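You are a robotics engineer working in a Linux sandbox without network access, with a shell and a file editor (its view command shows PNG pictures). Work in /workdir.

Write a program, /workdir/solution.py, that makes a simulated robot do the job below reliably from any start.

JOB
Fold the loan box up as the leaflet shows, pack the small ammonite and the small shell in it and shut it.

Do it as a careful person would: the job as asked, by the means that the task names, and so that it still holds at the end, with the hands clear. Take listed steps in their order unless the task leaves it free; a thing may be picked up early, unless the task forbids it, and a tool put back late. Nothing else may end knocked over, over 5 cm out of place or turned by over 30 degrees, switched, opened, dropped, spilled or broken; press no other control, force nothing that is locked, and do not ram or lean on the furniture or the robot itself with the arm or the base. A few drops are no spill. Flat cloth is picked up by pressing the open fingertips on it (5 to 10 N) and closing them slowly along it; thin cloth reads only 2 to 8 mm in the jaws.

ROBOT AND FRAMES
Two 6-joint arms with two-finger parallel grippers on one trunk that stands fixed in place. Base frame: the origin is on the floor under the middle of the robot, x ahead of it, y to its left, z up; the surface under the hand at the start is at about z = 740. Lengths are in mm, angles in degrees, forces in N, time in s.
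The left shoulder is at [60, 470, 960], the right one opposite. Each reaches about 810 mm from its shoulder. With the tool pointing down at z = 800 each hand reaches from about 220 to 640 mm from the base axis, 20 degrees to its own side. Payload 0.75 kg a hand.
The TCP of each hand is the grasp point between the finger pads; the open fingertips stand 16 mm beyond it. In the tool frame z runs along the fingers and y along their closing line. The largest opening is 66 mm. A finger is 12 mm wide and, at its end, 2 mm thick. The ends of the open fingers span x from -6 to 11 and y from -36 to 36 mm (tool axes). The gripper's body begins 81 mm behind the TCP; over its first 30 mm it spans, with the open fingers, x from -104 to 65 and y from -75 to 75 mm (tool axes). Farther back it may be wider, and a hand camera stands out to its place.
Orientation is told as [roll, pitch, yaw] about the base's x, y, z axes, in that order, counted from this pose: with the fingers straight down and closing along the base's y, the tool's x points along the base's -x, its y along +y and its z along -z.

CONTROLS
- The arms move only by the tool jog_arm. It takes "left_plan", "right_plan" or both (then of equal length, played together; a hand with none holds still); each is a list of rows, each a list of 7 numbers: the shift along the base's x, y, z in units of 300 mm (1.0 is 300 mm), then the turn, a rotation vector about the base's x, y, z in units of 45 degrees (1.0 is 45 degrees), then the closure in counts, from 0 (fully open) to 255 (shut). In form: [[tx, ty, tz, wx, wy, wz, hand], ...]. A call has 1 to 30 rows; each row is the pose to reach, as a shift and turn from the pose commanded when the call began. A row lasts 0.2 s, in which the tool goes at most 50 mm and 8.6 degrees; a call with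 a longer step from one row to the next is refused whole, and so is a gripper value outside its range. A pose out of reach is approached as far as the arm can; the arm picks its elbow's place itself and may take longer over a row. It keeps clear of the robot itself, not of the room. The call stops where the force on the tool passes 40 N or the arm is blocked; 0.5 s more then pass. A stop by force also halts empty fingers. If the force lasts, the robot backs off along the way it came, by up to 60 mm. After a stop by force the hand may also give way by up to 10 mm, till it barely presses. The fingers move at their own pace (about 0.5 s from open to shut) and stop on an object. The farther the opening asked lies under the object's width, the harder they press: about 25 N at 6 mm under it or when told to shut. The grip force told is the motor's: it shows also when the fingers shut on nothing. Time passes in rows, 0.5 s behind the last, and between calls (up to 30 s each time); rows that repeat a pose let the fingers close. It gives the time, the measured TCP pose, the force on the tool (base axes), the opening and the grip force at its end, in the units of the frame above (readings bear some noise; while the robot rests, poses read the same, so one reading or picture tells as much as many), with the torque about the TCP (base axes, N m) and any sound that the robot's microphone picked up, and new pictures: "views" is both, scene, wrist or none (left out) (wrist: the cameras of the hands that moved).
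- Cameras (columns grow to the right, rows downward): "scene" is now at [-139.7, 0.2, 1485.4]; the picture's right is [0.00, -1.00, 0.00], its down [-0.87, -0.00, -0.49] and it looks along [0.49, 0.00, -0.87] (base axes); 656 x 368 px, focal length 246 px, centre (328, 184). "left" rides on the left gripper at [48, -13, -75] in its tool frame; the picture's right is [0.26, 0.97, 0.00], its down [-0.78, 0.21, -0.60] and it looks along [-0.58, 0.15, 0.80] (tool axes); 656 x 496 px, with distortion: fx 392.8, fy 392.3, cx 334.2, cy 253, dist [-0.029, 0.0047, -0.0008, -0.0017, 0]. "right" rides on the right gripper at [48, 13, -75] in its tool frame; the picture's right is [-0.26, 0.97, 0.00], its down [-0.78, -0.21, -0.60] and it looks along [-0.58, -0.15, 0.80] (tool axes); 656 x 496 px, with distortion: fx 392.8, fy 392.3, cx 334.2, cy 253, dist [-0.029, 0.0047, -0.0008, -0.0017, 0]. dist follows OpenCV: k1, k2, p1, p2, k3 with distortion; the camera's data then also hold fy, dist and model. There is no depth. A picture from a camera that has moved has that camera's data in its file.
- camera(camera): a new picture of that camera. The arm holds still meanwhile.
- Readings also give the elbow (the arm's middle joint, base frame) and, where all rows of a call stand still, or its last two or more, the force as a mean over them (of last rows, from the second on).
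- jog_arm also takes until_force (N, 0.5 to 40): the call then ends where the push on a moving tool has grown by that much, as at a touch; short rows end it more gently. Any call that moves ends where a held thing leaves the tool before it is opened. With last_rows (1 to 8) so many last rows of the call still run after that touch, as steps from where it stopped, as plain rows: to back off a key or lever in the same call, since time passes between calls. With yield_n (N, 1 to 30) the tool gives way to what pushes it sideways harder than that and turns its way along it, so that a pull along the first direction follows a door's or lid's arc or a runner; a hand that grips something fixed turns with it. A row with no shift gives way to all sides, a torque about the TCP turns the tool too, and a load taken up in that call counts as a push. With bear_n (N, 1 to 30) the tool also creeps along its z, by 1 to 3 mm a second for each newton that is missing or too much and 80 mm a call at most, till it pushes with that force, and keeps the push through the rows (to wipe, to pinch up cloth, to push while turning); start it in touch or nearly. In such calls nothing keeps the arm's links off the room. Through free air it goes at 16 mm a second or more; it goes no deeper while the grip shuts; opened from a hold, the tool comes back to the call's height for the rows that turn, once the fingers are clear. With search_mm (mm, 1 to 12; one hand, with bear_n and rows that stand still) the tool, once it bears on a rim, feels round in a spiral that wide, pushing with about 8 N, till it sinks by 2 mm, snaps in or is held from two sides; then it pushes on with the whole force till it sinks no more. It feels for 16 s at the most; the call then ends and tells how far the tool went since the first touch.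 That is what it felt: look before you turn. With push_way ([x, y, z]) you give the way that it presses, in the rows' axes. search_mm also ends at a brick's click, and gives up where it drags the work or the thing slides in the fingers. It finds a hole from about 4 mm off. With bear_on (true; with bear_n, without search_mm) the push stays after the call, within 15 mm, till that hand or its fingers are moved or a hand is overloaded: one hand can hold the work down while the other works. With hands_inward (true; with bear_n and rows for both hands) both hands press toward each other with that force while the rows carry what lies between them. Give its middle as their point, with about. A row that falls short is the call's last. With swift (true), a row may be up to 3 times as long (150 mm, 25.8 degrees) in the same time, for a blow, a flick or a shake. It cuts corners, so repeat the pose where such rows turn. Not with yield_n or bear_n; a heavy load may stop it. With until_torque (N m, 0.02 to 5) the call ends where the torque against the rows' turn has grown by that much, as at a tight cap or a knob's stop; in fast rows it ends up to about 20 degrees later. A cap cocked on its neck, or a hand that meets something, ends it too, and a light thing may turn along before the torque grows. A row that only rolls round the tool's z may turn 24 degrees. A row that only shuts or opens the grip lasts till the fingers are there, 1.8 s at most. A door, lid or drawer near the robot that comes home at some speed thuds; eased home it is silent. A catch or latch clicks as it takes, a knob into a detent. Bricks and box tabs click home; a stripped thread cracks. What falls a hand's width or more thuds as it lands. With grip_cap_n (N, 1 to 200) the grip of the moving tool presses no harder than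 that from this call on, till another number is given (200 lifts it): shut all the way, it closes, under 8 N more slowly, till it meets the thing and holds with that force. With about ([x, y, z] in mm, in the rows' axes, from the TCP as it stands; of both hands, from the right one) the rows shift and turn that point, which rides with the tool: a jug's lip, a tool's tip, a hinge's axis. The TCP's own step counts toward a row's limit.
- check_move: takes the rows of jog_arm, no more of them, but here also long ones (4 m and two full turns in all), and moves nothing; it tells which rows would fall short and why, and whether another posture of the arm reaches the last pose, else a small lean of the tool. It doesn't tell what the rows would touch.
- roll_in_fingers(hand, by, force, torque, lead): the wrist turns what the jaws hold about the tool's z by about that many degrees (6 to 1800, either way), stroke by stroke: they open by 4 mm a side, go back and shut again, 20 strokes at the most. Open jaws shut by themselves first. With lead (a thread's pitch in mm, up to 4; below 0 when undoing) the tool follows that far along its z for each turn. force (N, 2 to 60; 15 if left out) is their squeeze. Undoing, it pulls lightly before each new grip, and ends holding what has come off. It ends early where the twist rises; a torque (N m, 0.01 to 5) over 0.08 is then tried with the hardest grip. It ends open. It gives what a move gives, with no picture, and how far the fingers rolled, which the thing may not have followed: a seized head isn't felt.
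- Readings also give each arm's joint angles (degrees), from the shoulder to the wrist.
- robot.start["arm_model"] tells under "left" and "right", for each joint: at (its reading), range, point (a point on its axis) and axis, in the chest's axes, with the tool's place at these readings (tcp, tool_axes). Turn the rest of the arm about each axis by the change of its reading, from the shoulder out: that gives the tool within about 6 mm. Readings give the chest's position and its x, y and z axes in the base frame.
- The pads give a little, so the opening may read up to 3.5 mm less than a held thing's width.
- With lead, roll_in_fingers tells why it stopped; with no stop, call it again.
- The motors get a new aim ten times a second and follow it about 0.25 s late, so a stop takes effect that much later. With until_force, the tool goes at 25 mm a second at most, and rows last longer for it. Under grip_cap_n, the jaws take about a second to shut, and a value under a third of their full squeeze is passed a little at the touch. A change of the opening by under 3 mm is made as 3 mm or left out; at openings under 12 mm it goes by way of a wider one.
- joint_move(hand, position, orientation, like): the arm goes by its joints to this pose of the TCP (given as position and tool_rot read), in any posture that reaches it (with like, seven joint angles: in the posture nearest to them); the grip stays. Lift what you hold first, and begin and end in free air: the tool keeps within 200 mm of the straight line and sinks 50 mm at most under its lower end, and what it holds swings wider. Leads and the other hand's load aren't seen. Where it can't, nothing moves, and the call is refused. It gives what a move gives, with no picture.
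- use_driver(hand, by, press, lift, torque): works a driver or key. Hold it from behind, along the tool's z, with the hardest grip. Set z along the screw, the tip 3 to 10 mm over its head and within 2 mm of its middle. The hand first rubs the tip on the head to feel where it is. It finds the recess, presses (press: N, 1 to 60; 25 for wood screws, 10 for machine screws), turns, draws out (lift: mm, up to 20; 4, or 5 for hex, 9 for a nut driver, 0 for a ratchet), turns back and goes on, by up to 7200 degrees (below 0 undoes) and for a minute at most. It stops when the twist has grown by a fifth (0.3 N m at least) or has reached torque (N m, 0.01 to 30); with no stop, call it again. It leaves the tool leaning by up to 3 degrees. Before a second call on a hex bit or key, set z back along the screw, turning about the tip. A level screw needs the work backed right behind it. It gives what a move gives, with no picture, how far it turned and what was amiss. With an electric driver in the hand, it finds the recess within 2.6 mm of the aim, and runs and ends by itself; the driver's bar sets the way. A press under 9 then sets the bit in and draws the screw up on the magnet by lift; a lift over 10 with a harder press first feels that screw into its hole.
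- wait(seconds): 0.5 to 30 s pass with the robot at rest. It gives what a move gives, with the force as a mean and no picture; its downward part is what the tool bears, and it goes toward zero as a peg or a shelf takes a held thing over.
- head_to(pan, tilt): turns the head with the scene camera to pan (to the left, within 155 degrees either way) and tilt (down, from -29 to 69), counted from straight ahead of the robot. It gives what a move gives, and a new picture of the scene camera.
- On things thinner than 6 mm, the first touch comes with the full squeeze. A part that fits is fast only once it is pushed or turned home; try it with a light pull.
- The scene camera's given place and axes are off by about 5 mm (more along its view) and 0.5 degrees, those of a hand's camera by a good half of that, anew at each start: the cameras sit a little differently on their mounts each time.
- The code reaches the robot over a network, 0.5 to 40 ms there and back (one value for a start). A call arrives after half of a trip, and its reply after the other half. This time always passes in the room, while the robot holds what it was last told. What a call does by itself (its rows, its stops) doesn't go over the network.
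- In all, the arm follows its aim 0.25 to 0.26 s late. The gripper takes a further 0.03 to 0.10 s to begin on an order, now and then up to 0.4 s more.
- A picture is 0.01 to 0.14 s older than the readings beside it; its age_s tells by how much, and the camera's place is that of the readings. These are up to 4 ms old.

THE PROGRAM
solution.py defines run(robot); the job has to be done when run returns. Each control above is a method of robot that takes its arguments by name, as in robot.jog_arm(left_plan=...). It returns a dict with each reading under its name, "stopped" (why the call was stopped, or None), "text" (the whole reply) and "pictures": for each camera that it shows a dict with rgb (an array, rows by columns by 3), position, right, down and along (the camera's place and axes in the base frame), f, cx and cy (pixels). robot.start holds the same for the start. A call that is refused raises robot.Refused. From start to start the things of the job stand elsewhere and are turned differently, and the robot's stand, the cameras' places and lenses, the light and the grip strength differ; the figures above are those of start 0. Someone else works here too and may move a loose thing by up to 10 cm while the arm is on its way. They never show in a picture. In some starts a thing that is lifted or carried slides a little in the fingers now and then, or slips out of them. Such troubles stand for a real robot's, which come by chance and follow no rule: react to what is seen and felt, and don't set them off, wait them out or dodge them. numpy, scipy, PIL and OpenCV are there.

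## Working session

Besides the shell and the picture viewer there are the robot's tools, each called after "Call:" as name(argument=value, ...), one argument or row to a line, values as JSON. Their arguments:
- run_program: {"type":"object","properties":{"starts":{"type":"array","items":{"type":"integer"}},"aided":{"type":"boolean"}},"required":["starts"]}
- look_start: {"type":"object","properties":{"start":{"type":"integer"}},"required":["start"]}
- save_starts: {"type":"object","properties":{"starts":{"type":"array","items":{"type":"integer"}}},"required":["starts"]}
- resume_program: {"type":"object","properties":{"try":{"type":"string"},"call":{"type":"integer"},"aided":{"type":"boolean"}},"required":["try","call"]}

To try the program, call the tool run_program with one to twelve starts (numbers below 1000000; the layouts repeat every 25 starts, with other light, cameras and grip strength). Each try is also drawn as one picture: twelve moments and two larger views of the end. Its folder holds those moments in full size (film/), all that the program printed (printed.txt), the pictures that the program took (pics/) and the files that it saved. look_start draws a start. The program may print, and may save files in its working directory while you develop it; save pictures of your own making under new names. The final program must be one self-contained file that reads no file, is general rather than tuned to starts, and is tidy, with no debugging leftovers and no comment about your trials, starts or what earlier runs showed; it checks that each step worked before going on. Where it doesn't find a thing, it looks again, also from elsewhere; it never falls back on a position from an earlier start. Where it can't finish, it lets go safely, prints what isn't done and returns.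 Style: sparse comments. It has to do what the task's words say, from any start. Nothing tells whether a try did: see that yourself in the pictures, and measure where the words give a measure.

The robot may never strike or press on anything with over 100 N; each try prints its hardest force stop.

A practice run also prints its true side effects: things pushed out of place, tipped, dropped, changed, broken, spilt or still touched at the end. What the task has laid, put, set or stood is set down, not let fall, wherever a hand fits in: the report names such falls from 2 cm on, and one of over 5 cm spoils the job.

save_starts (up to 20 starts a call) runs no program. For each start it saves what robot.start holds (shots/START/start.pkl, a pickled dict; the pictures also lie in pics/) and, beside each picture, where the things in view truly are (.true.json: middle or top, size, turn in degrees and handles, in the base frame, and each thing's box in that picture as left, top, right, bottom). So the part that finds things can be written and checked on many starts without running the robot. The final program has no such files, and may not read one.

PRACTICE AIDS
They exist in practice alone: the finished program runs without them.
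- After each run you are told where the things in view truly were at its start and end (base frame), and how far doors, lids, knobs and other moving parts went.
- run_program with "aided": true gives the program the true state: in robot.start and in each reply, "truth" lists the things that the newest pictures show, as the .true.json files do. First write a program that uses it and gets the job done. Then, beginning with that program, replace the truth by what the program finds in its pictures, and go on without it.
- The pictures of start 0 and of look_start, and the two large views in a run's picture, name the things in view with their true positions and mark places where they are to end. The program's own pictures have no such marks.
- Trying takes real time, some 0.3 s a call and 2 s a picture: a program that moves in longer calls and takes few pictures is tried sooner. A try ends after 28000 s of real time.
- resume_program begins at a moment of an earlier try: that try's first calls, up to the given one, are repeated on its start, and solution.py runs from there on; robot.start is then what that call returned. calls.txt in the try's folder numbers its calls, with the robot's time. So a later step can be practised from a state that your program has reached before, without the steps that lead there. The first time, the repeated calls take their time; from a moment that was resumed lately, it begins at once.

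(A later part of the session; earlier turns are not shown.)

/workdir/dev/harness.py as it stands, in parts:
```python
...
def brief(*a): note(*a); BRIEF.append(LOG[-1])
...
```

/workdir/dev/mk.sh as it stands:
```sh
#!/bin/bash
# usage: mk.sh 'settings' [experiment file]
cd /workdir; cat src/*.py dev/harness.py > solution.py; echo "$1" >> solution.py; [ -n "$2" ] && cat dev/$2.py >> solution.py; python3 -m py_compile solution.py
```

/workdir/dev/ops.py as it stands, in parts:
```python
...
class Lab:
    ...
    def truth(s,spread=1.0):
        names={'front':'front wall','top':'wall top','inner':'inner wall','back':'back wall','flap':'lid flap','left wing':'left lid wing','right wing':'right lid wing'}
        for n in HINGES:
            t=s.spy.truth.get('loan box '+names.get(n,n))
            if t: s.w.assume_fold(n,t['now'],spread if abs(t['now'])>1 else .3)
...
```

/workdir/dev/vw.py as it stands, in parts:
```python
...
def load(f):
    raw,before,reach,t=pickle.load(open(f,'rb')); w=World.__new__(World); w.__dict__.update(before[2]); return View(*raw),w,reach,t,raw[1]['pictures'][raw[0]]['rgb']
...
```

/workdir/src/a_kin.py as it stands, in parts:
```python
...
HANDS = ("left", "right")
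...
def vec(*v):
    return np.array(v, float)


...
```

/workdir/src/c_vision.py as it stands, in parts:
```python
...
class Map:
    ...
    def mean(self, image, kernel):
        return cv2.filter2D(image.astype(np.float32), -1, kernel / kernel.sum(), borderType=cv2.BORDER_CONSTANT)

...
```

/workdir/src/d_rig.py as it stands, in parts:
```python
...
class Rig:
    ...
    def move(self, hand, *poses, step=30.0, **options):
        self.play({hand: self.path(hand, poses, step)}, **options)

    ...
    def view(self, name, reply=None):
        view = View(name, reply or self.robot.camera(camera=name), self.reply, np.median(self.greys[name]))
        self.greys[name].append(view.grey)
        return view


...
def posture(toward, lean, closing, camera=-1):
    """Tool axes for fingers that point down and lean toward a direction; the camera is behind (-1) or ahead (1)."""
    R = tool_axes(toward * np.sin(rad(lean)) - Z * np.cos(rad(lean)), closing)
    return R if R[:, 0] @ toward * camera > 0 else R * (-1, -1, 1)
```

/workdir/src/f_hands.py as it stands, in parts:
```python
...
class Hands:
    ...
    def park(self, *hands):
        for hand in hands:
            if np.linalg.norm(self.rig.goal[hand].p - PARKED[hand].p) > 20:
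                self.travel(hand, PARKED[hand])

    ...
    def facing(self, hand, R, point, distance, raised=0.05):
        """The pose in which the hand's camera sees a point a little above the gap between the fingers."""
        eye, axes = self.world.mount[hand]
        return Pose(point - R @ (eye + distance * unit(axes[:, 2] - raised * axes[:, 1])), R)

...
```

```bash
cd /workdir; sed -n '/== s7 /,/== s8 /p' runs/071_start69/log.txt | sed 's/  */ /g' | grep -v "travel r\|travel l" | cut -c1-150
```

```text
== s7 call 309 t=677
 310 travel <89.5 82.9 96.2 tab 7.4,-0.4 G0.0> 
 311 travel <89.5 82.9 96.2 tab 7.4,-0.4 G0.0> 
 312 travel <89.5 82.9 96.2 tab 7.4,-0.4 G21.5> 
 313 drag <89.5 82.9 96.2 tab 7.4,-0.4 G21.6> 
 314 travel <89.5 82.9 96.2 tab 7.4,-0.4 G21.9> 
 315 drag <89.5 82.9 96.2 tab 7.4,-0.4 G21.6> 
 316 drag box=(400,93,-180) <89.5 82.9 96.2 tab 7.4,-0.4 G21.9> 
 317 drag <89.5 82.9 96.2 tab 7.4,-0.4 G21.5> 
 318 travel <89.5 82.9 96.2 tab 7.4,-0.4 G21.6> 
 see319 r 30 ok 188 187 9 box[-1.8 8. ] 0.6 top=90~3(83) inner=90~3(96) FBE=91~3(86)
 320 travel <89.5 82.9 96.2 tab 7.4,-0.4 G22.1> 
 321 travel <89.5 82.9 96.2 tab 7.4,-0.4 G22.0> 
 322 drag <89.5 82.9 96.2 tab 7.4,-0.4 G22.3> 
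 323 drag <89.5 82.9 96.2 tab 7.4,-0.4 G22.2> 
 324 travel <89.5 82.9 96.2 tab 7.4,-0.4 G21.8> 
 325 drag <89.5 82.9 96.2 tab 7.4,-0.4 G21.6> 
 326 drag <89.5 82.9 96.2 tab 7.4,-0.4 G22.3> 
 327 drag box=(398,105,-179) <89.5 82.9 96.2 tab 7.4,-0.4 G22.1> 
 328 travel <89.5 82.9 96.2 tab 7.4,-0.4 G21.7> 
 see329 r 30 ok 205 205 1 box[-1.5 8.5] -0.0 top=90~3(83) inner=90~3(96) FBE=91~3(86)
 330 travel <89.5 82.9 96.2 tab 7.4,-0.4 G22.4> 
 331 travel <89.5 82.9 96.2 tab 7.4,-0.4 G0.0> 
 332 hold <89.5 82.9 96.2 tab 7.4,-0.4 G0.2> 
 333 hold <89.5 82.9 96.2 tab 7.4,-0.4 G0.1> 
 334 rest <89.5 82.9 96.2 tab 7.4,-0.4 G0.5> 
 335 travel <89.5 82.9 96.2 tab 7.4,-0.4 G0.2> 
 see336 r 30 ok 256 261 0 box[-1. 8.9] -0.1 top=90~3(83) inner=90~3(96) FBE=91~3(86)
 337 travel <89.5 82.9 96.2 tab 7.4,-0.4 G0.3> r tip[ 91.7 200.3 94.8] e[-3.9 13.8 84.6] F[0.7 0.4 0.6] g66.0/66 G0
 338 travel <89.5 82.9 96.2 tab 7.4,-0.4 G0.2> r tip[ 92. 187.6 12.6] e[-2. 1.9 1.7] F[-1.1 -0.5 1.4] g66.0/66 G0
 339 pry <89.5 82.9 96.2 tab 7.4,-0.4 G0.1> r tip[ 94.4 186.7 10.9] e[0.4 1. 0. ] F[-0.2 -0.5 0.8] g66.0/66 G0
 340 pry <89.5 82.9 96.2 tab 7.4,-0.4 G0.8> r tip[ 94.5 185.8 10.3] e[ 0.5 0.3 -0.6] F[-0.2 -0.6 0.5] g66.0/66 G0
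 341 pry <89.5 82.9 96.2 tab 7.4,-0.4 G0.3> r tip[ 95.4 185.9 9.4] e[ 1.3 0.4 -1.4] F[1.5 1.4 0.9] g66.0/66 G0
 342 pry <89.5 82.9 96.2 tab 7.4,-0.4 G0.0> r tip[ 93.4 184.5 10.8] e[-0.6 -1.1 -0.1] F[-0.1 1.1 -2.6] g66.0/66 G0
 343 pry <89.5 82.9 96.2 tab 7.4,-0.4 G0.2> r tip[ 93.7 184.7 5.2] e[ 1.7 -0.8 -0.7] F[ 4.8 5.7 15.4] g66.0/66 G0
 344 pry NW=7 <89.5 82.9 96.2 tab 7.4,-0.4 G0.0> l tip[-31.7 177. 2.9] e[ 0. -1.5 -1. ] F[-10.9 5.2 22.4] g18.5/20 G0 r tip[ 50.3 201.3 30.3] e[-14.8 
 345 pry <89.5 82.9 96.2 tab 7.4,-0.4 G0.1> l tip[-31.8 176.6 2.9] e[-0. -1.9 -0.9] F[-0.2 0.3 23.2] g18.5/20 G0 r tip[ 75.3 185.4 49.3] e[-0.6 -0. -1
 346 sweep <89.5 82.9 96.2 tab 7.4,-0.4 G0.0> r tip[ 92.7 185.2 9.4] e[-0.8 -0.4 -0.6] F[ 0.1 -0.6 -0.4] g66.0/66 G0
 347 sweep <89.5 82.9 96.2 tab 7.4,-0.4 G0.0> r tip[ 42. 188.5 11. ] e[ 0.1 3. -3.8] F[2. 2.6 2.8] g14.2/14 G0
 348 sweep <89.5 82.9 96.2 tab 7.4,-0.4 G0.1> 
 349 sweep <89.5 82.9 96.2 tab 7.4,-0.4 G0.1> r tip[ 59.5 185.6 33.7] e[-0.7 0.1 -2.1] F[-2.1 -2.4 -0.8] g48.2/49 G0
 350 sweep <89.5 82.9 96.2 tab 7.4,-0.4 G0.0> r tip[ 65.2 185.4 78.9] e[-0. -0.1 -1.9] F[ 0.6 0.5 -1.9] g48.2/49 G0
 351 travel <89.5 82.9 96.2 tab 7.4,-0.4 G0.0> 
 352 travel <89.5 82.9 96.2 tab 7.4,-0.4 G0.0> 
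 see353 r 30 ok 259 261 6 box[-1.7 8.3] 0.1 top=90~3(83) inner=90~3(96) NW=9~1(8) FBE=91~3(86)
 354 travel <89.5 82.9 96.2 tab 7.4,-0.4 G0.0> r tip[ 94.9 198.8 94.9] e[-0.9 12.5 84.7] F[-0.3 -0.4 1.2] g66.0/66 G0
 355 travel <89.5 82.9 96.2 tab 7.4,-0.4 G0.1> r tip[ 96.3 188.5 8.3] e[ 2.2 2.9 -2.4] F[ 0.3 0.1 -0.6] g66.0/66 G0
 356 pry <89.5 82.9 96.2 tab 7.4,-0.4 G0.0> r tip[ 94.8 187.4 7.8] e[ 0.7 1.7 -2.8] F[0.5 3.3 1.2] g66.0/66 G0
 357 pry <89.5 82.9 96.2 tab 7.4,-0.4 G0.0> r tip[ 94.7 184.7 9.8] e[ 0.6 -0.8 -0.9] F[ 0.2 1.4 -1.6] g66.0/66 G0
 358 pry <89.5 82.9 96.2 tab 7.4,-0.4 G0.1> r tip[ 93.3 185.1 10.9] e[-0.7 -0.4 0.1] F[-2.2 -2.4 -2.2] g66.0/66 G0
 359 pry <89.5 82.9 96.2 tab 7.4,-0.4 G0.0> r tip[ 94.3 185.9 10.9] e[0.3 0.4 0.2] F[-1.2 -3.6 -2.4] g66.0/66 G0
 360 pry <89.5 82.9 96.2 tab 7.4,-0.4 G0.1> r tip[ 95.6 187.6 5.4] e[ 3.5 2. -0.3] F[ 6. 8.3 17.4] g66.0/66 G0
 361 pry NW=69 <89.5 82.9 96.2 tab 7.4,-0.4 G0.2> l tip[-31.3 176. 2.8] e[-0.5 -2.1 -1.1] F[-8.5 -0.5 23. ] g18.2/20 G0 r tip[ 58.4 197.1 33.2] e[-7. 
 362 pry NW=34 <89.5 82.9 96.2 tab 7.4,-0.4 G0.0> l tip[-31.5 175.5 2.8] e[-0.6 -2.6 -1.1] F[-0.4 -1. 26. ] g18.2/20 G0 r tip[ 75.3 185.1 51.2] e[-0.6
 363 sweep <89.5 82.9 96.2 tab 7.4,-0.4 G0.0> r tip[ 94. 185.1 10.9] e[ 0.3 -0.4 1.1] F[-0.2 -0.7 1.7] g66.0/66 G0
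 364 sweep NW=158 <89.5 82.9 96.2 tab 7.4,-0.4 G0.0> r tip[ 41.3 185.7 15.2] e[-0.6 0.1 0.6] F[2.8 2.2 3.5] g14.2/14 G0
 365 sweep <89.5 82.9 96.2 tab 7.4,-0.4 G0.1> 
 366 sweep NW=93 <89.5 82.9 96.2 tab 7.4,-0.4 G0.2> r tip[ 58.4 186.8 35.1] e[-1.8 1.2 -0.5] F[-2.5 -2.3 -1.1] g48.5/49 G0
 367 sweep <89.5 82.9 96.2 tab 7.4,-0.4 G0.1> r tip[ 63.2 185.7 79.7] e[-2. 0.2 -0.9] F[-0.7 0.8 -2.5] g48.5/49 G0
 368 travel <89.5 82.9 96.2 tab 7.4,-0.4 G0.1> 
 369 travel <89.5 82.9 96.2 tab 7.4,-0.4 G0.0> 
 see370 r 30 ok 251 253 0 box[-1.7 8.8] 0.3 top=90~3(83) inner=90~3(96) NW=106~13(93) FBE=91~3(86)
 371 travel <89.5 82.9 96.2 tab 7.4,-0.4 G0.2> 
 see372 r 30 ok 243 243 1 box[-2.5 8.7] 0.4 top=90~3(83) inner=90~3(96) NW=94~0(93) FBE=91~3(86)
 373 let_go <89.5 82.9 96.2 tab 7.4,-0.4 G0.2> 
 374 travel <89.5 82.9 96.2 tab 7.4,-0.4 G0.0> 
 375 travel <89.5 82.9 96.2 tab 7.4,-0.4 G0.1> 
 376 hold <89.5 82.9 96.2 tab 7.4,-0.4 G0.0> 
 377 hold <89.5 82.9 96.2 tab 7.4,-0.4 G0.0> 
 378 hold <89.5 82.9 96.2 tab 7.4,-0.4 G0.5> 
 379 rest <89.5 82.9 96.2 tab 7.4,-0.4 G0.2> 
 380 travel <89.5 82.9 96.2 tab 7.4,-0.4 G0.3> 
 see381 r 30 ok 286 284 1 box[-2. 8.9] 0.2 top=90~3(83) inner=90~3(96) FBE=91~3(86)
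 382 travel <89.5 82.9 96.2 tab 7.4,-0.4 G0.3> r tip[ -0.2 262.6 10.4] e[-0.3 -0.8 0.6] F[-0.1 0. 1.1] g63.5/66 G0
 383 pry <89.5 82.9 96.2 tab 7.4,-0.4 G0.1> r tip[ 1.2 263.1 7.6] e[ 1.1 -0.2 -2.2] F[-2.1 -3.1 -2. ] g63.5/66 G0
 384 pry <89.5 82.9 96.2 tab 7.4,-0.4 G0.3> r tip[ 1.1 263.1 8.8] e[ 1. -0.2 -1. ] F[-2.7 -1.8 -2.4] g63.5/66 G0
 385 pry <89.5 82.9 96.2 tab 7.4,-0.4 G0.0> r tip[ 0.3 263.2 10. ] e[ 0.2 -0.2 0.2] F[ 0.4 0.4 -1.8] g63.5/66 G0
 386 pry <89.5 82.9 96.2 tab 7.4,-0.4 G0.5> r tip[ 0.6 263. 3.2] e[ 0.5 1.6 -1.6] F[0.7 1. 8.1] g63.8/66 G0
 387 pry flap=10 <89.5 82.9 96.2 tab 7.4,-0.4 G0.1> l tip[ 2.4 151.1 2.9] e[ 2.2 -1.3 -1.1] F[ 2.6 -9.3 21.7] g20.2/20 G0 r tip[ 20.6 216.8 33. ] e[ 2
 388 pry <89.5 82.9 96.2 tab 7.4,-0.4 G0.0> l tip[ 2.3 150.9 2.7] e[ 2.1 -1.5 -1.1] F[ 1.3 -1. 25.9] g20.2/20 G0 r tip[ -0.2 245.8 47.9] e[-0.2 1. -1.
 389 sweep <89.5 82.9 96.2 tab 7.4,-0.4 G0.1> r tip[ 0.1 263.2 9.9] e[0.2 0.4 1. ] F[-0.5 -0.2 0.6] g63.5/66 G0
 390 sweep <89.5 82.9 96.2 tab 7.4,-0.4 G0.0> r tip[ 3.7 221.4 36.1] e[ 3.6 -5. 0.9] F[-2.9 -2.9 -1.7] g36.5/36 G0
 391 sweep <89.5 82.9 96.2 tab 7.4,-0.4 G0.1> 
 392 sweep <89.5 82.9 96.2 tab 7.4,-0.4 G0.0> r tip[ 0. 238.7 22.1] e[0.1 0.1 1. ] F[ 0.1 -0.9 1.3] g66.0/66 G0
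 393 sweep <89.5 82.9 96.2 tab 7.4,-0.4 G0.1> r tip[ 1.8 243.9 65.7] e[ 1.8 0.2 -0.4] F[ 0.4 -0.1 -1.1] g66.0/66 G0
 394 travel <89.5 82.9 96.2 tab 7.4,-0.4 G0.1> 
 see395 r 30 ok 292 296 2 box[-1. 8.3] 0.6 top=90~3(83) inner=90~3(96) flap=10~1(10) FBE=91~3(86)
 396 travel <89.5 82.9 96.2 tab 7.4,-0.4 G0.1> r tip[ 0.1 263.2 11.4] e[ 0.1 -0.1 1.5] F[-0.8 -0.7 -0. ] g66.0/66 G0
 397 pry <89.5 82.9 96.2 tab 7.4,-0.4 G0.1> r tip[ -0.1 264.3 8.8] e[-0.2 0.9 -1.1] F[ 0.1 -0.2 0.8] g66.0/66 G0
 398 pry <89.5 82.9 96.2 tab 7.4,-0.4 G0.0> r tip[ -0.8 263.5 8.6] e[-0.8 0.2 -1.3] F[-2.9 -2.5 -1.2] g66.0/66 G0
 399 pry <89.5 82.9 96.2 tab 7.4,-0.4 G0.0> r tip[ -0.7 263.5 8.5] e[-0.8 0.2 -1.4] F[-3. -2.2 -0.8] g66.0/66 G0
 400 pry <89.5 82.9 96.2 tab 7.4,-0.4 G0.0> r tip[ -0.4 264. 8.8] e[-0.4 0.7 -1.1] F[-2.4 -2. -1.7] g66.0/66 G0
 401 pry <89.5 82.9 96.2 tab 7.4,-0.4 G0.1> r tip[ 1.4 264.4 3.5] e[ 1.3 3.1 -1.4] F[ 2.7 4.5 12.1] g66.0/66 G0
 402 pry flap=76 <89.5 82.9 96.2 tab 7.4,-0.4 G0.0> l tip[ 2.9 150.7 2.9] e[ 1.5 -2.1 -1.1] F[ 1.6 -8.2 22.9] g20.2/20 G0 r tip[ 14.7 223.1 31.1] e[ 1
 403 pry flap=38 <89.5 82.9 96.2 tab 7.4,-0.4 G0.1> l tip[ 2.9 150.3 2.8] e[ 1.5 -2.4 -1. ] F[-0.5 0.8 22.8] g20.2/20 G0 r tip[ 0.3 244.7 48.9] e[ 0.3
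 404 sweep <89.5 82.9 96.2 tab 7.4,-0.4 G0.0> r tip[ -1.1 262.5 9.2] e[-0.9 -0.2 0.2] F[ 0.3 -0.4 1.6] g66.0/66 G0
 405 sweep flap=95 <89.5 82.9 96.2 tab 7.4,-0.4 G0.0> r tip[ 0. 227.2 32.3] e[-0.1 0.7 -3. ] F[-2.4 0.1 -3.2] g37.0/36 G2
 406 sweep <89.5 82.9 96.2 tab 7.4,-0.4 G0.0> 
 407 sweep flap=54 <89.5 82.9 96.2 tab 7.4,-0.4 G0.1> r tip[ -0.6 237.3 21.9] e[-0.5 -1.2 0.7] F[-0.3 -0.2 1.1] g65.5/66 G0
 408 sweep <89.5 82.9 96.2 tab 7.4,-0.4 G0.0> r tip[ -1.9 243.6 66.6] e[-1.8 0.1 0.5] F[ 0. 0.4 -1.5] g65.5/66 G0
 409 travel <89.5 82.9 96.2 tab 7.4,-0.4 G0.1> 
 see410 r 30 ok 244 250 0 box[-1.2 8.3] 0.6 top=90~3(83) inner=90~3(96) flap=52~1(54) FBE=91~3(86)
 411 let_go <89.5 82.9 96.2 tab 7.4,-0.4 G0.0> 
 412 travel <89.5 82.9 96.2 tab 7.4,-0.4 G21.9> 
 413 travel <89.5 82.9 96.2 tab 7.4,-0.4 G21.9> 
 414 drag <89.5 82.9 96.2 tab 7.4,-0.4 G21.1> 
 415 drag box=(354,106,-180) <89.5 82.8 96.2 tab 7.5,-0.4 G22.1> 
 416 travel <89.5 82.8 96.2 tab 7.5,-0.4 G22.1> 
 see417 r 30 ok 162 162 2 box[-1.9 8.2] 0.3 top=90~3(83) inner=90~3(96) FBE=91~3(86)
 418 travel <89.5 82.8 96.2 tab 7.5,-0.4 G21.5> 
 419 travel <89.5 82.8 96.2 tab 7.5,-0.4 G22.0> 
 420 drag <89.5 82.8 96.2 tab 7.5,-0.4 G21.7> 
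 421 drag <89.5 82.8 96.2 tab 7.5,-0.4 G22.1> 
 422 travel <89.5 82.8 96.2 tab 7.5,-0.4 G21.8> 
 423 drag box=(347,107,-180) <89.5 82.8 96.3 tab 7.4,-0.4 G22.0> 
 424 travel <89.5 82.8 96.3 tab 7.4,-0.4 G21.6> 
 see425 r 30 ok 190 189 1 box[-1.9 8.2] 0.5 top=90~3(83) inner=90~3(96) FBE=91~3(86)
 426 travel <89.5 82.8 96.3 tab 7.4,-0.4 G22.1> 
 427 travel <89.5 82.8 96.3 tab 7.4,-0.4 G0.1> 
 428 hold <89.5 82.8 96.3 tab 7.4,-0.4 G0.1> 
 429 hold <89.5 82.8 96.3 tab 7.4,-0.4 G0.1> 
 430 rest <89.5 82.8 96.3 tab 7.4,-0.4 G0.2> 
 431 travel <89.5 82.8 96.3 tab 7.4,-0.4 G0.2> 
 see432 r 30 ok 188 243 1 box[-2.2 8.2] 0.5 top=90~3(83) inner=90~3(96) FBE=91~3(86)
 433 travel <89.5 82.8 96.3 tab 7.4,-0.4 G0.1> r tip[-77.7 200.6 100.3] e[14.8 13.6 89.5] F[2.9 1.6 1.1] g66.0/66 G0
 434 travel <89.5 82.8 96.3 tab 7.4,-0.4 G0.0> r tip[-93.5 184.4 15.5] e[ 0.7 -1.3 4.2] F[-0. -0.7 0.6] g66.0/66 G0
 435 pry <89.5 82.8 96.3 tab 7.4,-0.4 G0.0> r tip[-95.6 185.3 13.3] e[-1.4 -0.5 1.9] F[2.7 2.4 0.9] g66.0/66 G0
 436 pry <89.5 82.8 96.3 tab 7.4,-0.4 G0.1> r tip[-95.2 185.9 11.4] e[-1. 0.1 0.1] F[-0. -0.3 1.1] g66.0/66 G0
 437 pry <89.5 82.8 96.3 tab 7.4,-0.4 G0.1> r tip[-94.2 187. 10.1] e[-0.1 1.2 -1.1] F[-0.3 0.6 1.6] g66.0/66 G0
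 438 pry <89.5 82.8 96.3 tab 7.4,-0.4 G0.3> r tip[-93.9 185.6 10.8] e[ 0.3 -0.1 -0.5] F[-0.4 -0.7 1.6] g66.0/66 G0
 439 pry <89.5 82.8 96.3 tab 7.4,-0.4 G0.5> r tip[-92.9 187.6 6.1] e[-0.7 1.9 -0.2] F[ 0.9 1.6 14. ] g65.2/66 G0
 440 pry FW=49 box=(350,104,178) <89.5 82.8 96.3 tab 7.4,-0.4 G1.7> l tip[ 34. 175.9 3.2] e[ 2.2 -2.3 -0.6] F[ 8.2 -3.3 22.4] g19.5/20 G2 r tip[-69.4 
 441 pry FW=21 <89.5 82.8 96.3 tab 7.4,-0.4 G1.7> l tip[ 34.1 176.3 3.2] e[ 2.3 -1.9 -0.7] F[ 0.3 0.2 21.4] g19.5/20 G2 r tip[-74.6 186.9 49.4] e[ 1.4
 442 sweep <89.5 82.8 96.3 tab 7.4,-0.4 G2.5> r tip[-92.9 186.4 9.1] e[ 0.9 0.6 -1.3] F[3. 2.5 1.2] g66.0/66 G0
 443 sweep FW=160 <89.5 82.8 96.3 tab 7.4,-0.4 G1.3> r tip[-43.3 187.6 13.6] e[-1.3 1.8 -1.6] F[-1.6 -0.1 4.8] g14.2/14 G0
 444 sweep FW=163 <89.5 82.8 96.3 tab 7.4,-0.4 G1.8> 
 445 sweep FW=95 <89.5 82.8 96.3 tab 7.4,-0.4 G1.9> r tip[-59.2 185.6 34.2] e[ 1.1 -0.1 -2. ] F[3.6 2.6 0.4] g48.5/49 G0
 446 sweep <89.5 82.8 96.3 tab 7.4,-0.4 G1.5> r tip[-63.6 185.2 77.2] e[ 1.6 -0.6 -4. ] F[-0. -1.2 -1.7] g48.5/49 G0
 447 travel <89.5 82.8 96.3 tab 7.4,-0.4 G1.5> 
 448 travel <89.5 82.8 96.3 tab 7.4,-0.4 G1.4> 
 see449 r 30 ok 207 227 2 box[-2. 8.6] 0.8 top=90~3(83) inner=90~3(96) FBE=91~3(86) FW=94~0(95)
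== s8 call 449 t=999
```

View /workdir/runs/071_start28/film.png

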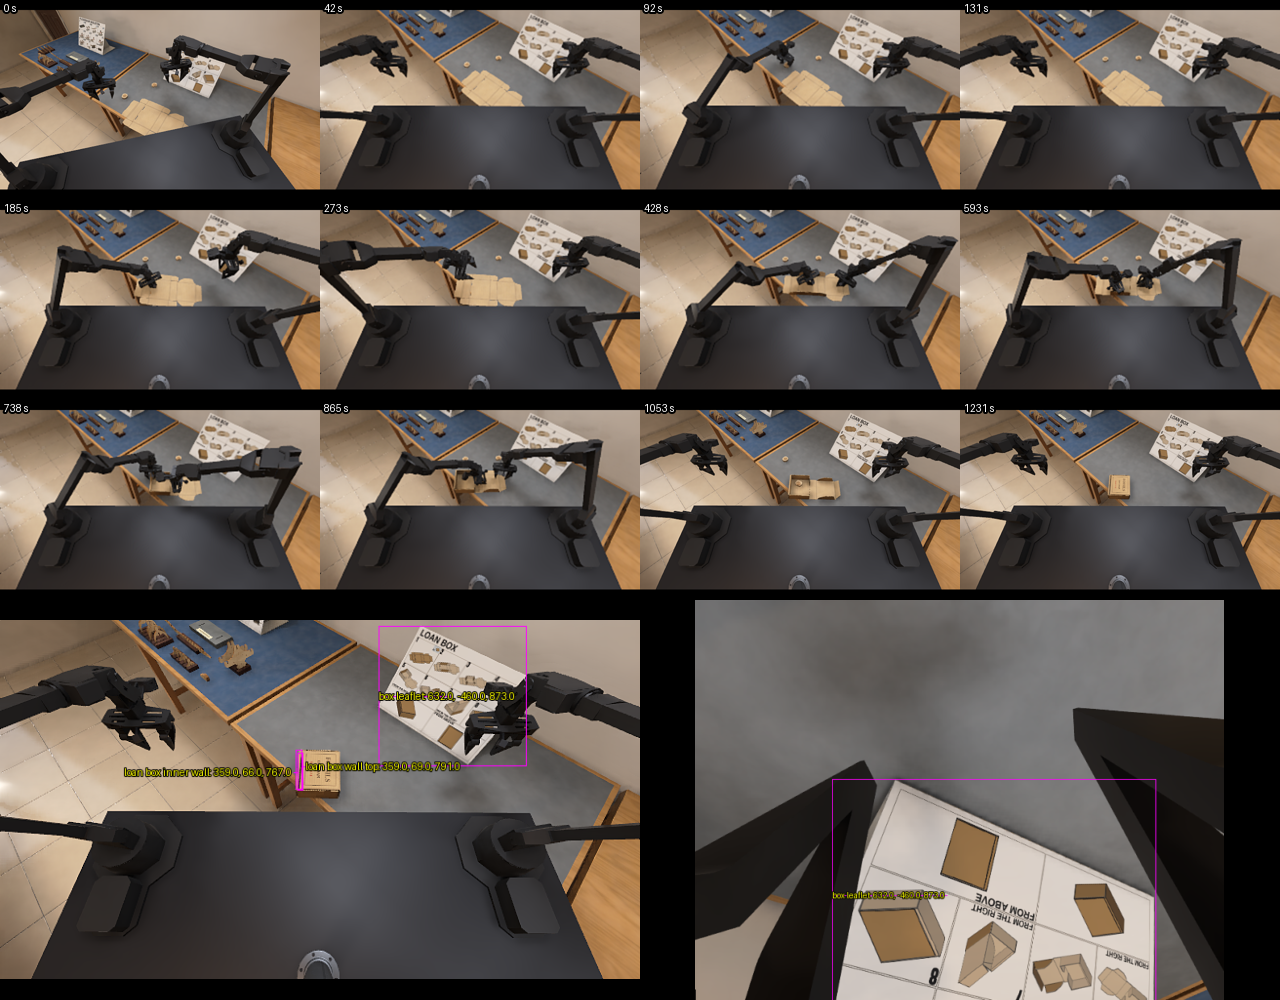

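```bash
cd /workdir; ls pics | head; ls runs | head -5; ls runs/001*/pics | head -30; python3 - <<'E'
import cv2
im=cv2.imread('/workdir/runs/071_start28/film/'+sorted(__import__('os').listdir('/workdir/runs/071_start28/film'))[-1]); print(im.shape)
E
ls runs/071_start28/film
```

```text
003_start0
004_start1
004_start8
005_start1
006_start1
(400, 640, 3)
00_0s.png
01_42s.png
02_92s.png
03_131s.png
04_185s.png
05_273s.png
06_428s.png
07_593s.png
08_738s.png
09_865s.png
10_1053s.png
11_1231s.pngls: cannot access 'runs/001*/pics': No such file or directory
```

```bash
cd /workdir; ls runs/003_start0/pics | head -40; ls runs/071_start70/pics | head -20; du -sh runs; df -h . | tail -1
```

```text
000_left.json
000_left.png
000_right.json
000_right.png
000_scene.json
000_scene.png
004_scene.json
004_scene.png
008_left.json
008_left.png
010_left.json
010_left.png
013_left.json
013_left.png
016_left.json
016_left.png
018_left.json
018_left.png
021_left.json
021_left.png
1.9G	runs
/dev/vda        252G  3.4G   78G   5% /ls: cannot access 'runs/003_start0/pics': No such file or directory
```

```bash
cd /workdir; ls runs/003_start0 runs/004_start1; ls shots | head -30; python3 - <<'E'
import cv2,glob,numpy as np
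best=[]
for f in glob.glob('/workdir/shots/*/pics/*_right.png')+glob.glob('/workdir/runs/071*/pics/*_right.png')+glob.glob('/workdir/runs/071*/pics/*_left.png'):
    im=cv2.imread(f); g=im.min(2); best.append(((g>185).mean(),f))
best.sort(reverse=True); print(best[:8])
E
```

```text
runs/003_start0:
calls.txt
film.png
printed.txt
solution.py

runs/004_start1:
calls.txt
film.png
printed.txt
solution.py
0
1
10
11
12
13
14
15
16
17
18
19
2
20
21
22
23
24
3
4
5
6
7
8
9
[(np.float64(0.20667781274586938), '/workdir/shots/1/pics/000_right.png'), (np.float64(0.1797581874508261), '/workdir/shots/3/pics/000_right.png'), (np.float64(0.1797581874508261), '/workdir/runs/071_start3/pics/000_right.png'), (np.float64(0.17674628737214793), '/workdir/shots/7/pics/000_right.png'), (np.float64(0.16200027045633358), '/workdir/shots/8/pics/000_right.png'), (np.float64(0.15989501376868606), '/workdir/runs/071_start71/pics/000_right.png'), (np.float64(0.15670485837922896), '/workdir/runs/071_start70/pics/000_right.png'), (np.float64(0.13291084775767112), '/workdir/shots/20/pics/000_right.png')]
```

```bash
cd /workdir; python3 - <<'E'
import cv2,numpy as np
ims=[cv2.resize(cv2.imread(f'/workdir/shots/{n}/pics/000_right.png'),None,fx=1.5,fy=1.5,interpolation=cv2.INTER_CUBIC)[:500] for n in (1,3)]
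cv2.imwrite('m.png',np.vstack(ims))
E
```

```text
(no output)
```

View /workdir/m.png

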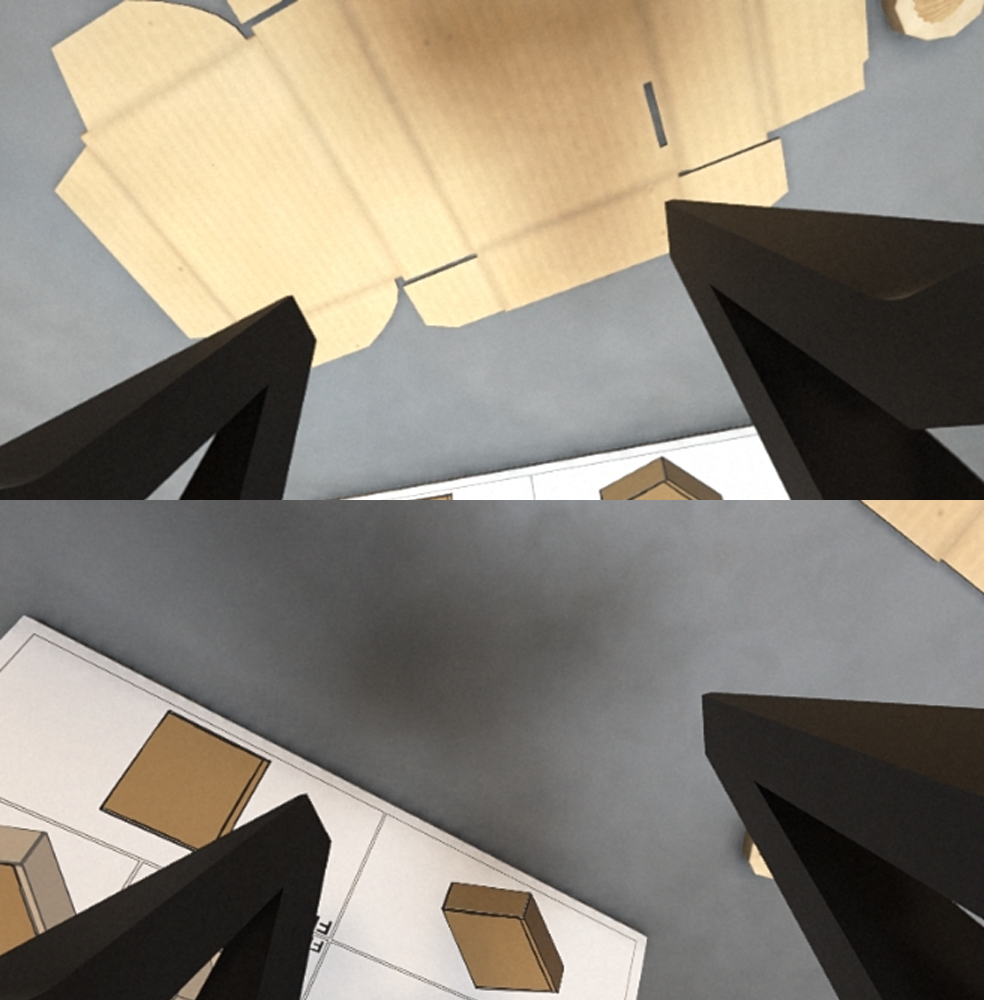

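```bash
cd /workdir; cat > dev/e72.py <<'E'
def experiment(J):
    J.park(*HANDS); J.rig.robot.head_to(pan=0,tilt=55)
    c=vec(*J.rig.robot.truth['box leaflet']['centre']); brief(c)
    R=posture(X,85,Y,1)
    for d in (330,260):
        J.rig.move('right',J.facing('right',R,c,d,0.2)); J.rig.view('right')
E
dev/mk.sh "$(cat dev/T); TAIL=5" e72
```

```text
(no output)
```

Call:
run_program(
  starts=[0],
  aided=true,
)

```text
start 0: the program ran to its end; ended at 6 s after 3 calls; force stops 0; side effects: none; picture: runs/072_start0/film.png
truly, at the start (base frame, mm): loan box middle [353.0, -214.0, 741.0], turned 37.0 degrees; small ammonite middle [370.0, 270.0, 751.0], turned -174.0 degrees; loan box inside top [352.0, -213.0, 743.0], turned 37.0 degrees; small shell middle [322.0, 154.0, 751.0], turned -172.0 degrees; loan box front wall middle [409.0, -290.0, 741.0], turned to -0.0 degrees (shut 90.0, open 0.0); loan box wall top middle [426.0, -312.0, 741.0], turned to -0.0 degrees (shut 90.0, open 0.0); loan box inner wall middle [442.0, -334.0, 741.0], turned to 0.0 degrees (shut 90.0, open 0.0); loan box right front ear middle [495.0, -227.0, 741.0], turned to -0.0 degrees (shut 90.0, open 0.0); loan box left front ear middle [325.0, -354.0, 741.0], turned to -0.0 degrees (shut 90.0, open 0.0); loan box right side middle [438.0, -151.0, 741.0], turned to -0.0 degrees (shut 90.0, open 0.0); loan box left side middle [268.0, -278.0, 741.0], turned to -0.0 degrees (shut 90.0, open 0.0); loan box right lid wing middle [319.0, -9.0, 741.0], turned to 0.0 degrees (shut 90.0, open 0.0); loan box back wall middle [297.0, -139.0, 741.0], turned to -0.0 degrees (shut 90.0, open 0.0); loan box right back ear middle [383.0, -76.0, 741.0], turned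 to 0.0 degrees (shut 90.0, open 0.0); loan box left back ear middle [213.0, -203.0, 741.0], turned to 0.0 degrees (shut 90.0, open 0.0); loan box lid flap middle [194.0, -1.0, 741.0], turned to 0.0 degrees (shut 90.0, open 0.0)
truly, at the end (base frame, mm): loan box middle [353.0, -214.0, 741.0], turned 37.0 degrees; small ammonite middle [370.0, 270.0, 751.0], turned -174.0 degrees; loan box inside top [352.0, -213.0, 743.0], turned 37.0 degrees; small shell middle [322.0, 154.0, 751.0], turned -172.0 degrees; loan box left front ear middle [325.0, -354.0, 741.0], turned to -0.0 degrees (shut 90.0, open 0.0); loan box left side middle [268.0, -278.0, 741.0], turned to -0.0 degrees (shut 90.0, open 0.0); loan box wall top middle [426.0, -312.0, 741.0], turned to -0.0 degrees (shut 90.0, open 0.0); loan box inner wall middle [442.0, -334.0, 741.0], turned to 0.0 degrees (shut 90.0, open 0.0); loan box front wall middle [409.0, -290.0, 741.0], turned to -0.0 degrees (shut 90.0, open 0.0); girdle plate middle [370.0, 678.0, 801.0], turned 0.0 degrees; loan box left back ear middle [213.0, -203.0, 741.0], turned to 0.0 degrees (shut 90.0, open 0.0); girdle plate middle [370.0, 723.0, 801.0], turned 0.0 degrees; girdle holder middle [370.0, 700.0, 750.0], turned -90.0 degrees; loan box right front ear middle [495.0, -227.0, 741.0], turned to -0.0 degrees (shut 90.0, open 0.0); loan box back wall middle [297.0, -139.0, 741.0], turned to -0.0 degrees (shut 90.0, open 0.0); loan box right side middle [438.0, -151.0, 741.0], turned to -0.0 degrees (shut 90.0, open 0.0)
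truly, parts that move: loan box front wall turns from 90 (shut) to 0 (open) degrees: -0 at the start, -0 to -0 on the way, -0 at the end; loan box wall top turns from 90 (shut) to 0 (open) degrees: -0 at the start, -0 to -0 on the way, -0 at the end; loan box inner wall turns from 90 (shut) to 0 (open) degrees: 0 at the start, 0 to 0 on the way, 0 at the end; loan box right front ear turns from 90 (shut) to 0 (open) degrees: -0 at the start, -0 to -0 on the way, -0 at the end; loan box left front ear turns from 90 (shut) to 0 (open) degrees: -0 at the start, -0 to -0 on the way, -0 at the end; loan box right side turns from 90 (shut) to 0 (open) degrees: -0 at the start, -0 to -0 on the way, -0 at the end; loan box left side turns from 90 (shut) to 0 (open) degrees: -0 at the start, -0 to -0 on the way, -0 at the end; loan box right lid wing turns from 90 (shut) to 0 (open) degrees: 0 at the start, 0 to 0 on the way, 0 at the end
FAILED Traceback (most recent call last):
  File "solution.py", line 1807, in run
    if 'experiment' in globals(): experiment(JOB)
                                  ~~~~~~~~~~^^^^^
  File "solution.py", line 1821, in experiment
    c=vec(*J.rig.robot.truth['box leaflet']['centre']); brief(c)
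           ~~~~~~~~~~~~~~~~~^^^^^^^^^^^^^^^
KeyError: 'box leaflet'

== end call 3 t=6
```

```bash
cd /workdir; ls runs/072_start0/pics; python3 - <<'E'
import cv2,glob
f=sorted(glob.glob('/workdir/runs/072_start0/pics/*_right.png'))[1]
cv2.imwrite('/workdir/m.png',cv2.resize(cv2.imread(f),None,fx=2.2,fy=2.2,interpolation=cv2.INTER_CUBIC))
E
```

```text
000_left.json
000_left.png
000_right.json
000_right.png
000_scene.json
000_scene.png
003_scene.json
003_scene.pngTraceback (most recent call last):
  File "<stdin>", line 2, in <module>
IndexError: list index out of range
```

View /workdir/m.png

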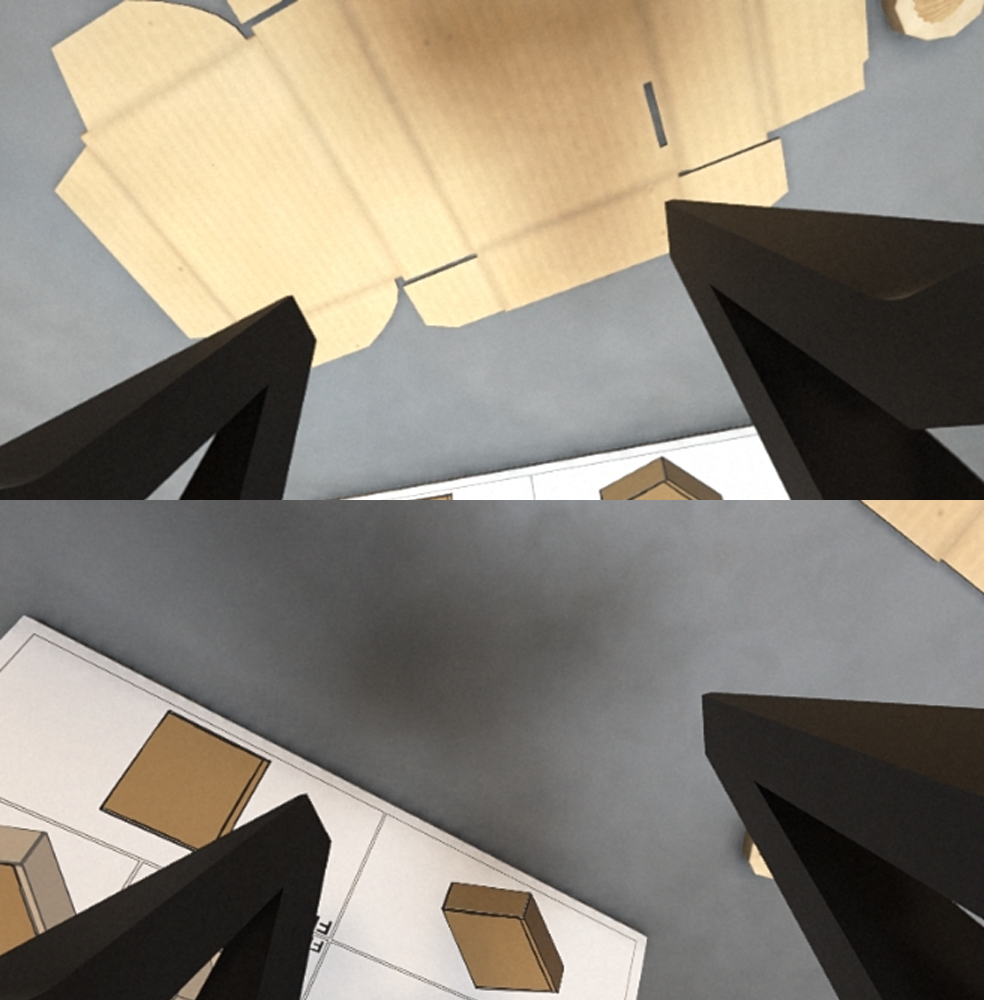

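```bash
cd /workdir; python3 - <<'E'
import json,glob,cv2
for f in glob.glob('/workdir/shots/*/pics/*.true.json'):
    d=json.load(open(f)); d=d if isinstance(d,list) else d.get('things',d)
    for t in d:
        if isinstance(t,dict) and 'box leaflet' in t.get('name',''): print(f.split('/')[3],t.get('centre'),t.get('yaw'),end=' | ')
cv2.imwrite('/workdir/m.png',cv2.resize(cv2.imread('/workdir/runs/072_start0/pics/003_scene.png')[20:230,220:560],None,fx=3,fy=3,interpolation=cv2.INTER_CUBIC))
E
```

```text
3 [632.0, -460.0, 873.0] -136.0 | 3 [632.0, -460.0, 873.0] -136.0 | 3 [632.0, -460.0, 873.0] -136.0 | 11 [607.0, -61.0, 873.0] -93.0 | 11 [607.0, -61.0, 873.0] -93.0 | 11 [607.0, -61.0, 873.0] -93.0 | 14 [693.0, -71.0, 873.0] -78.0 | 14 [693.0, -71.0, 873.0] -78.0 | 14 [693.0, -71.0, 873.0] -78.0 | 20 [693.0, -249.0, 873.0] -108.0 | 20 [693.0, -249.0, 873.0] -108.0 | 20 [693.0, -249.0, 873.0] -108.0 | 
```

View /workdir/m.png

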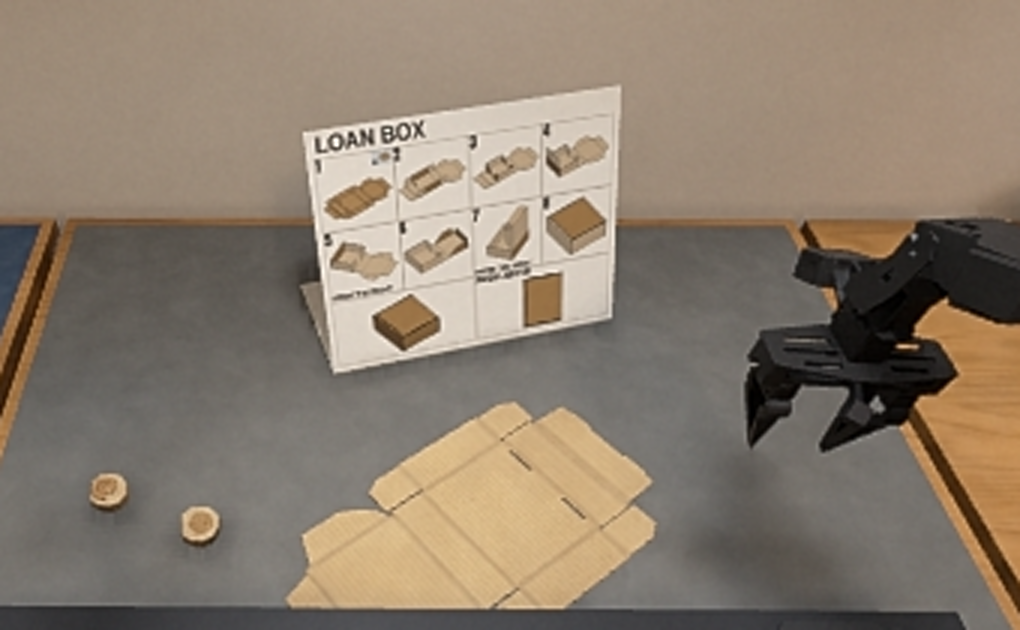

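```bash
cd /workdir; cat > dev/e72.py <<'E'
def experiment(J):
    J.park('left')
    R=posture(X,80,Y,1)
    for c,d in (((700,-130,915),250),((700,-30,950),130)):
        J.rig.move('right',J.facing('right',R,vec(*c),d,0.25)); J.rig.view('right')
E
dev/mk.sh "$(cat dev/T); TAIL=2" e72
```

```text
(no output)
```

Call:
run_program(
  starts=[0],
  aided=true,
)

```text
start 0: the program ran to its end; ended at 12 s after 6 calls; force stops 0; side effects: none; picture: runs/073_start0/film.png
truly, at the start (base frame, mm): loan box middle [353.0, -214.0, 741.0], turned 37.0 degrees; small ammonite middle [370.0, 270.0, 751.0], turned -174.0 degrees; loan box inside top [352.0, -213.0, 743.0], turned 37.0 degrees; small shell middle [322.0, 154.0, 751.0], turned -172.0 degrees; loan box front wall middle [409.0, -290.0, 741.0], turned to -0.0 degrees (shut 90.0, open 0.0); loan box wall top middle [426.0, -312.0, 741.0], turned to -0.0 degrees (shut 90.0, open 0.0); loan box inner wall middle [442.0, -334.0, 741.0], turned to 0.0 degrees (shut 90.0, open 0.0); loan box right front ear middle [495.0, -227.0, 741.0], turned to -0.0 degrees (shut 90.0, open 0.0); loan box left front ear middle [325.0, -354.0, 741.0], turned to -0.0 degrees (shut 90.0, open 0.0); loan box right side middle [438.0, -151.0, 741.0], turned to -0.0 degrees (shut 90.0, open 0.0); loan box left side middle [268.0, -278.0, 741.0], turned to -0.0 degrees (shut 90.0, open 0.0); loan box right lid wing middle [319.0, -9.0, 741.0], turned to 0.0 degrees (shut 90.0, open 0.0); loan box back wall middle [297.0, -139.0, 741.0], turned to -0.0 degrees (shut 90.0, open 0.0); loan box right back ear middle [383.0, -76.0, 741.0], turned to 0.0 degrees (shut 90.0, open 0.0); loan box left back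 ear middle [213.0, -203.0, 741.0], turned to 0.0 degrees (shut 90.0, open 0.0); loan box lid flap middle [194.0, -1.0, 741.0], turned to 0.0 degrees (shut 90.0, open 0.0)
truly, at the end (base frame, mm): loan box middle [353.0, -214.0, 741.0], turned 37.0 degrees; small ammonite middle [370.0, 270.0, 751.0], turned -174.0 degrees; loan box inside top [352.0, -213.0, 743.0], turned 37.0 degrees; small shell middle [322.0, 154.0, 751.0], turned -172.0 degrees; box leaflet middle [723.0, -179.0, 873.0], turned -74.0 degrees; girdle plate middle [370.0, 678.0, 801.0], turned 0.0 degrees; loan box right front ear middle [495.0, -227.0, 741.0], turned to -0.0 degrees (shut 90.0, open 0.0); loan box right side middle [438.0, -151.0, 741.0], turned to -0.0 degrees (shut 90.0, open 0.0); girdle plate middle [370.0, 723.0, 801.0], turned 0.0 degrees; girdle holder middle [370.0, 700.0, 750.0], turned -90.0 degrees; loan box right back ear middle [383.0, -76.0, 741.0], turned to 0.0 degrees (shut 90.0, open 0.0); skull middle [215.0, 752.0, 752.0], turned -90.0 degrees; loan box right lid wing middle [319.0, -9.0, 741.0], turned to 0.0 degrees (shut 90.0, open 0.0); loan box front wall middle [409.0, -290.0, 741.0], turned to -0.0 degrees (shut 90.0, open 0.0); loan box wall top middle [426.0, -312.0, 741.0], turned to -0.0 degrees (shut 90.0, open 0.0); loan box inner wall middle [442.0, -334.0, 741.0], turned to 0.0 degrees (shut 90.0, open 0.0)
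truly, parts that move: loan box front wall turns from 90 (shut) to 0 (open) degrees: -0 at the start, -0 to -0 on the way, -0 at the end; loan box wall top turns from 90 (shut) to 0 (open) degrees: -0 at the start, -0 to -0 on the way, -0 at the end; loan box inner wall turns from 90 (shut) to 0 (open) degrees: 0 at the start, 0 to 0 on the way, 0 at the end; loan box right front ear turns from 90 (shut) to 0 (open) degrees: -0 at the start, -0 to -0 on the way, -0 at the end; loan box left front ear turns from 90 (shut) to 0 (open) degrees: -0 at the start, -0 to -0 on the way, -0 at the end; loan box right side turns from 90 (shut) to 0 (open) degrees: -0 at the start, -0 to -0 on the way, -0 at the end; loan box left side turns from 90 (shut) to 0 (open) degrees: -0 at the start, -0 to -0 on the way, -0 at the end; loan box right lid wing turns from 90 (shut) to 0 (open) degrees: 0 at the start, 0 to 0 on the way, 0 at the end
```

```bash
cd /workdir; python3 - <<'E'
import cv2,glob
f=sorted(glob.glob('/workdir/runs/073_start0/pics/*_right.png'))[1]
cv2.imwrite('/workdir/m.png',cv2.resize(cv2.imread(f)[:330],None,fx=2.2,fy=2.2,interpolation=cv2.INTER_CUBIC))
E
```

```text
(no output)
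```

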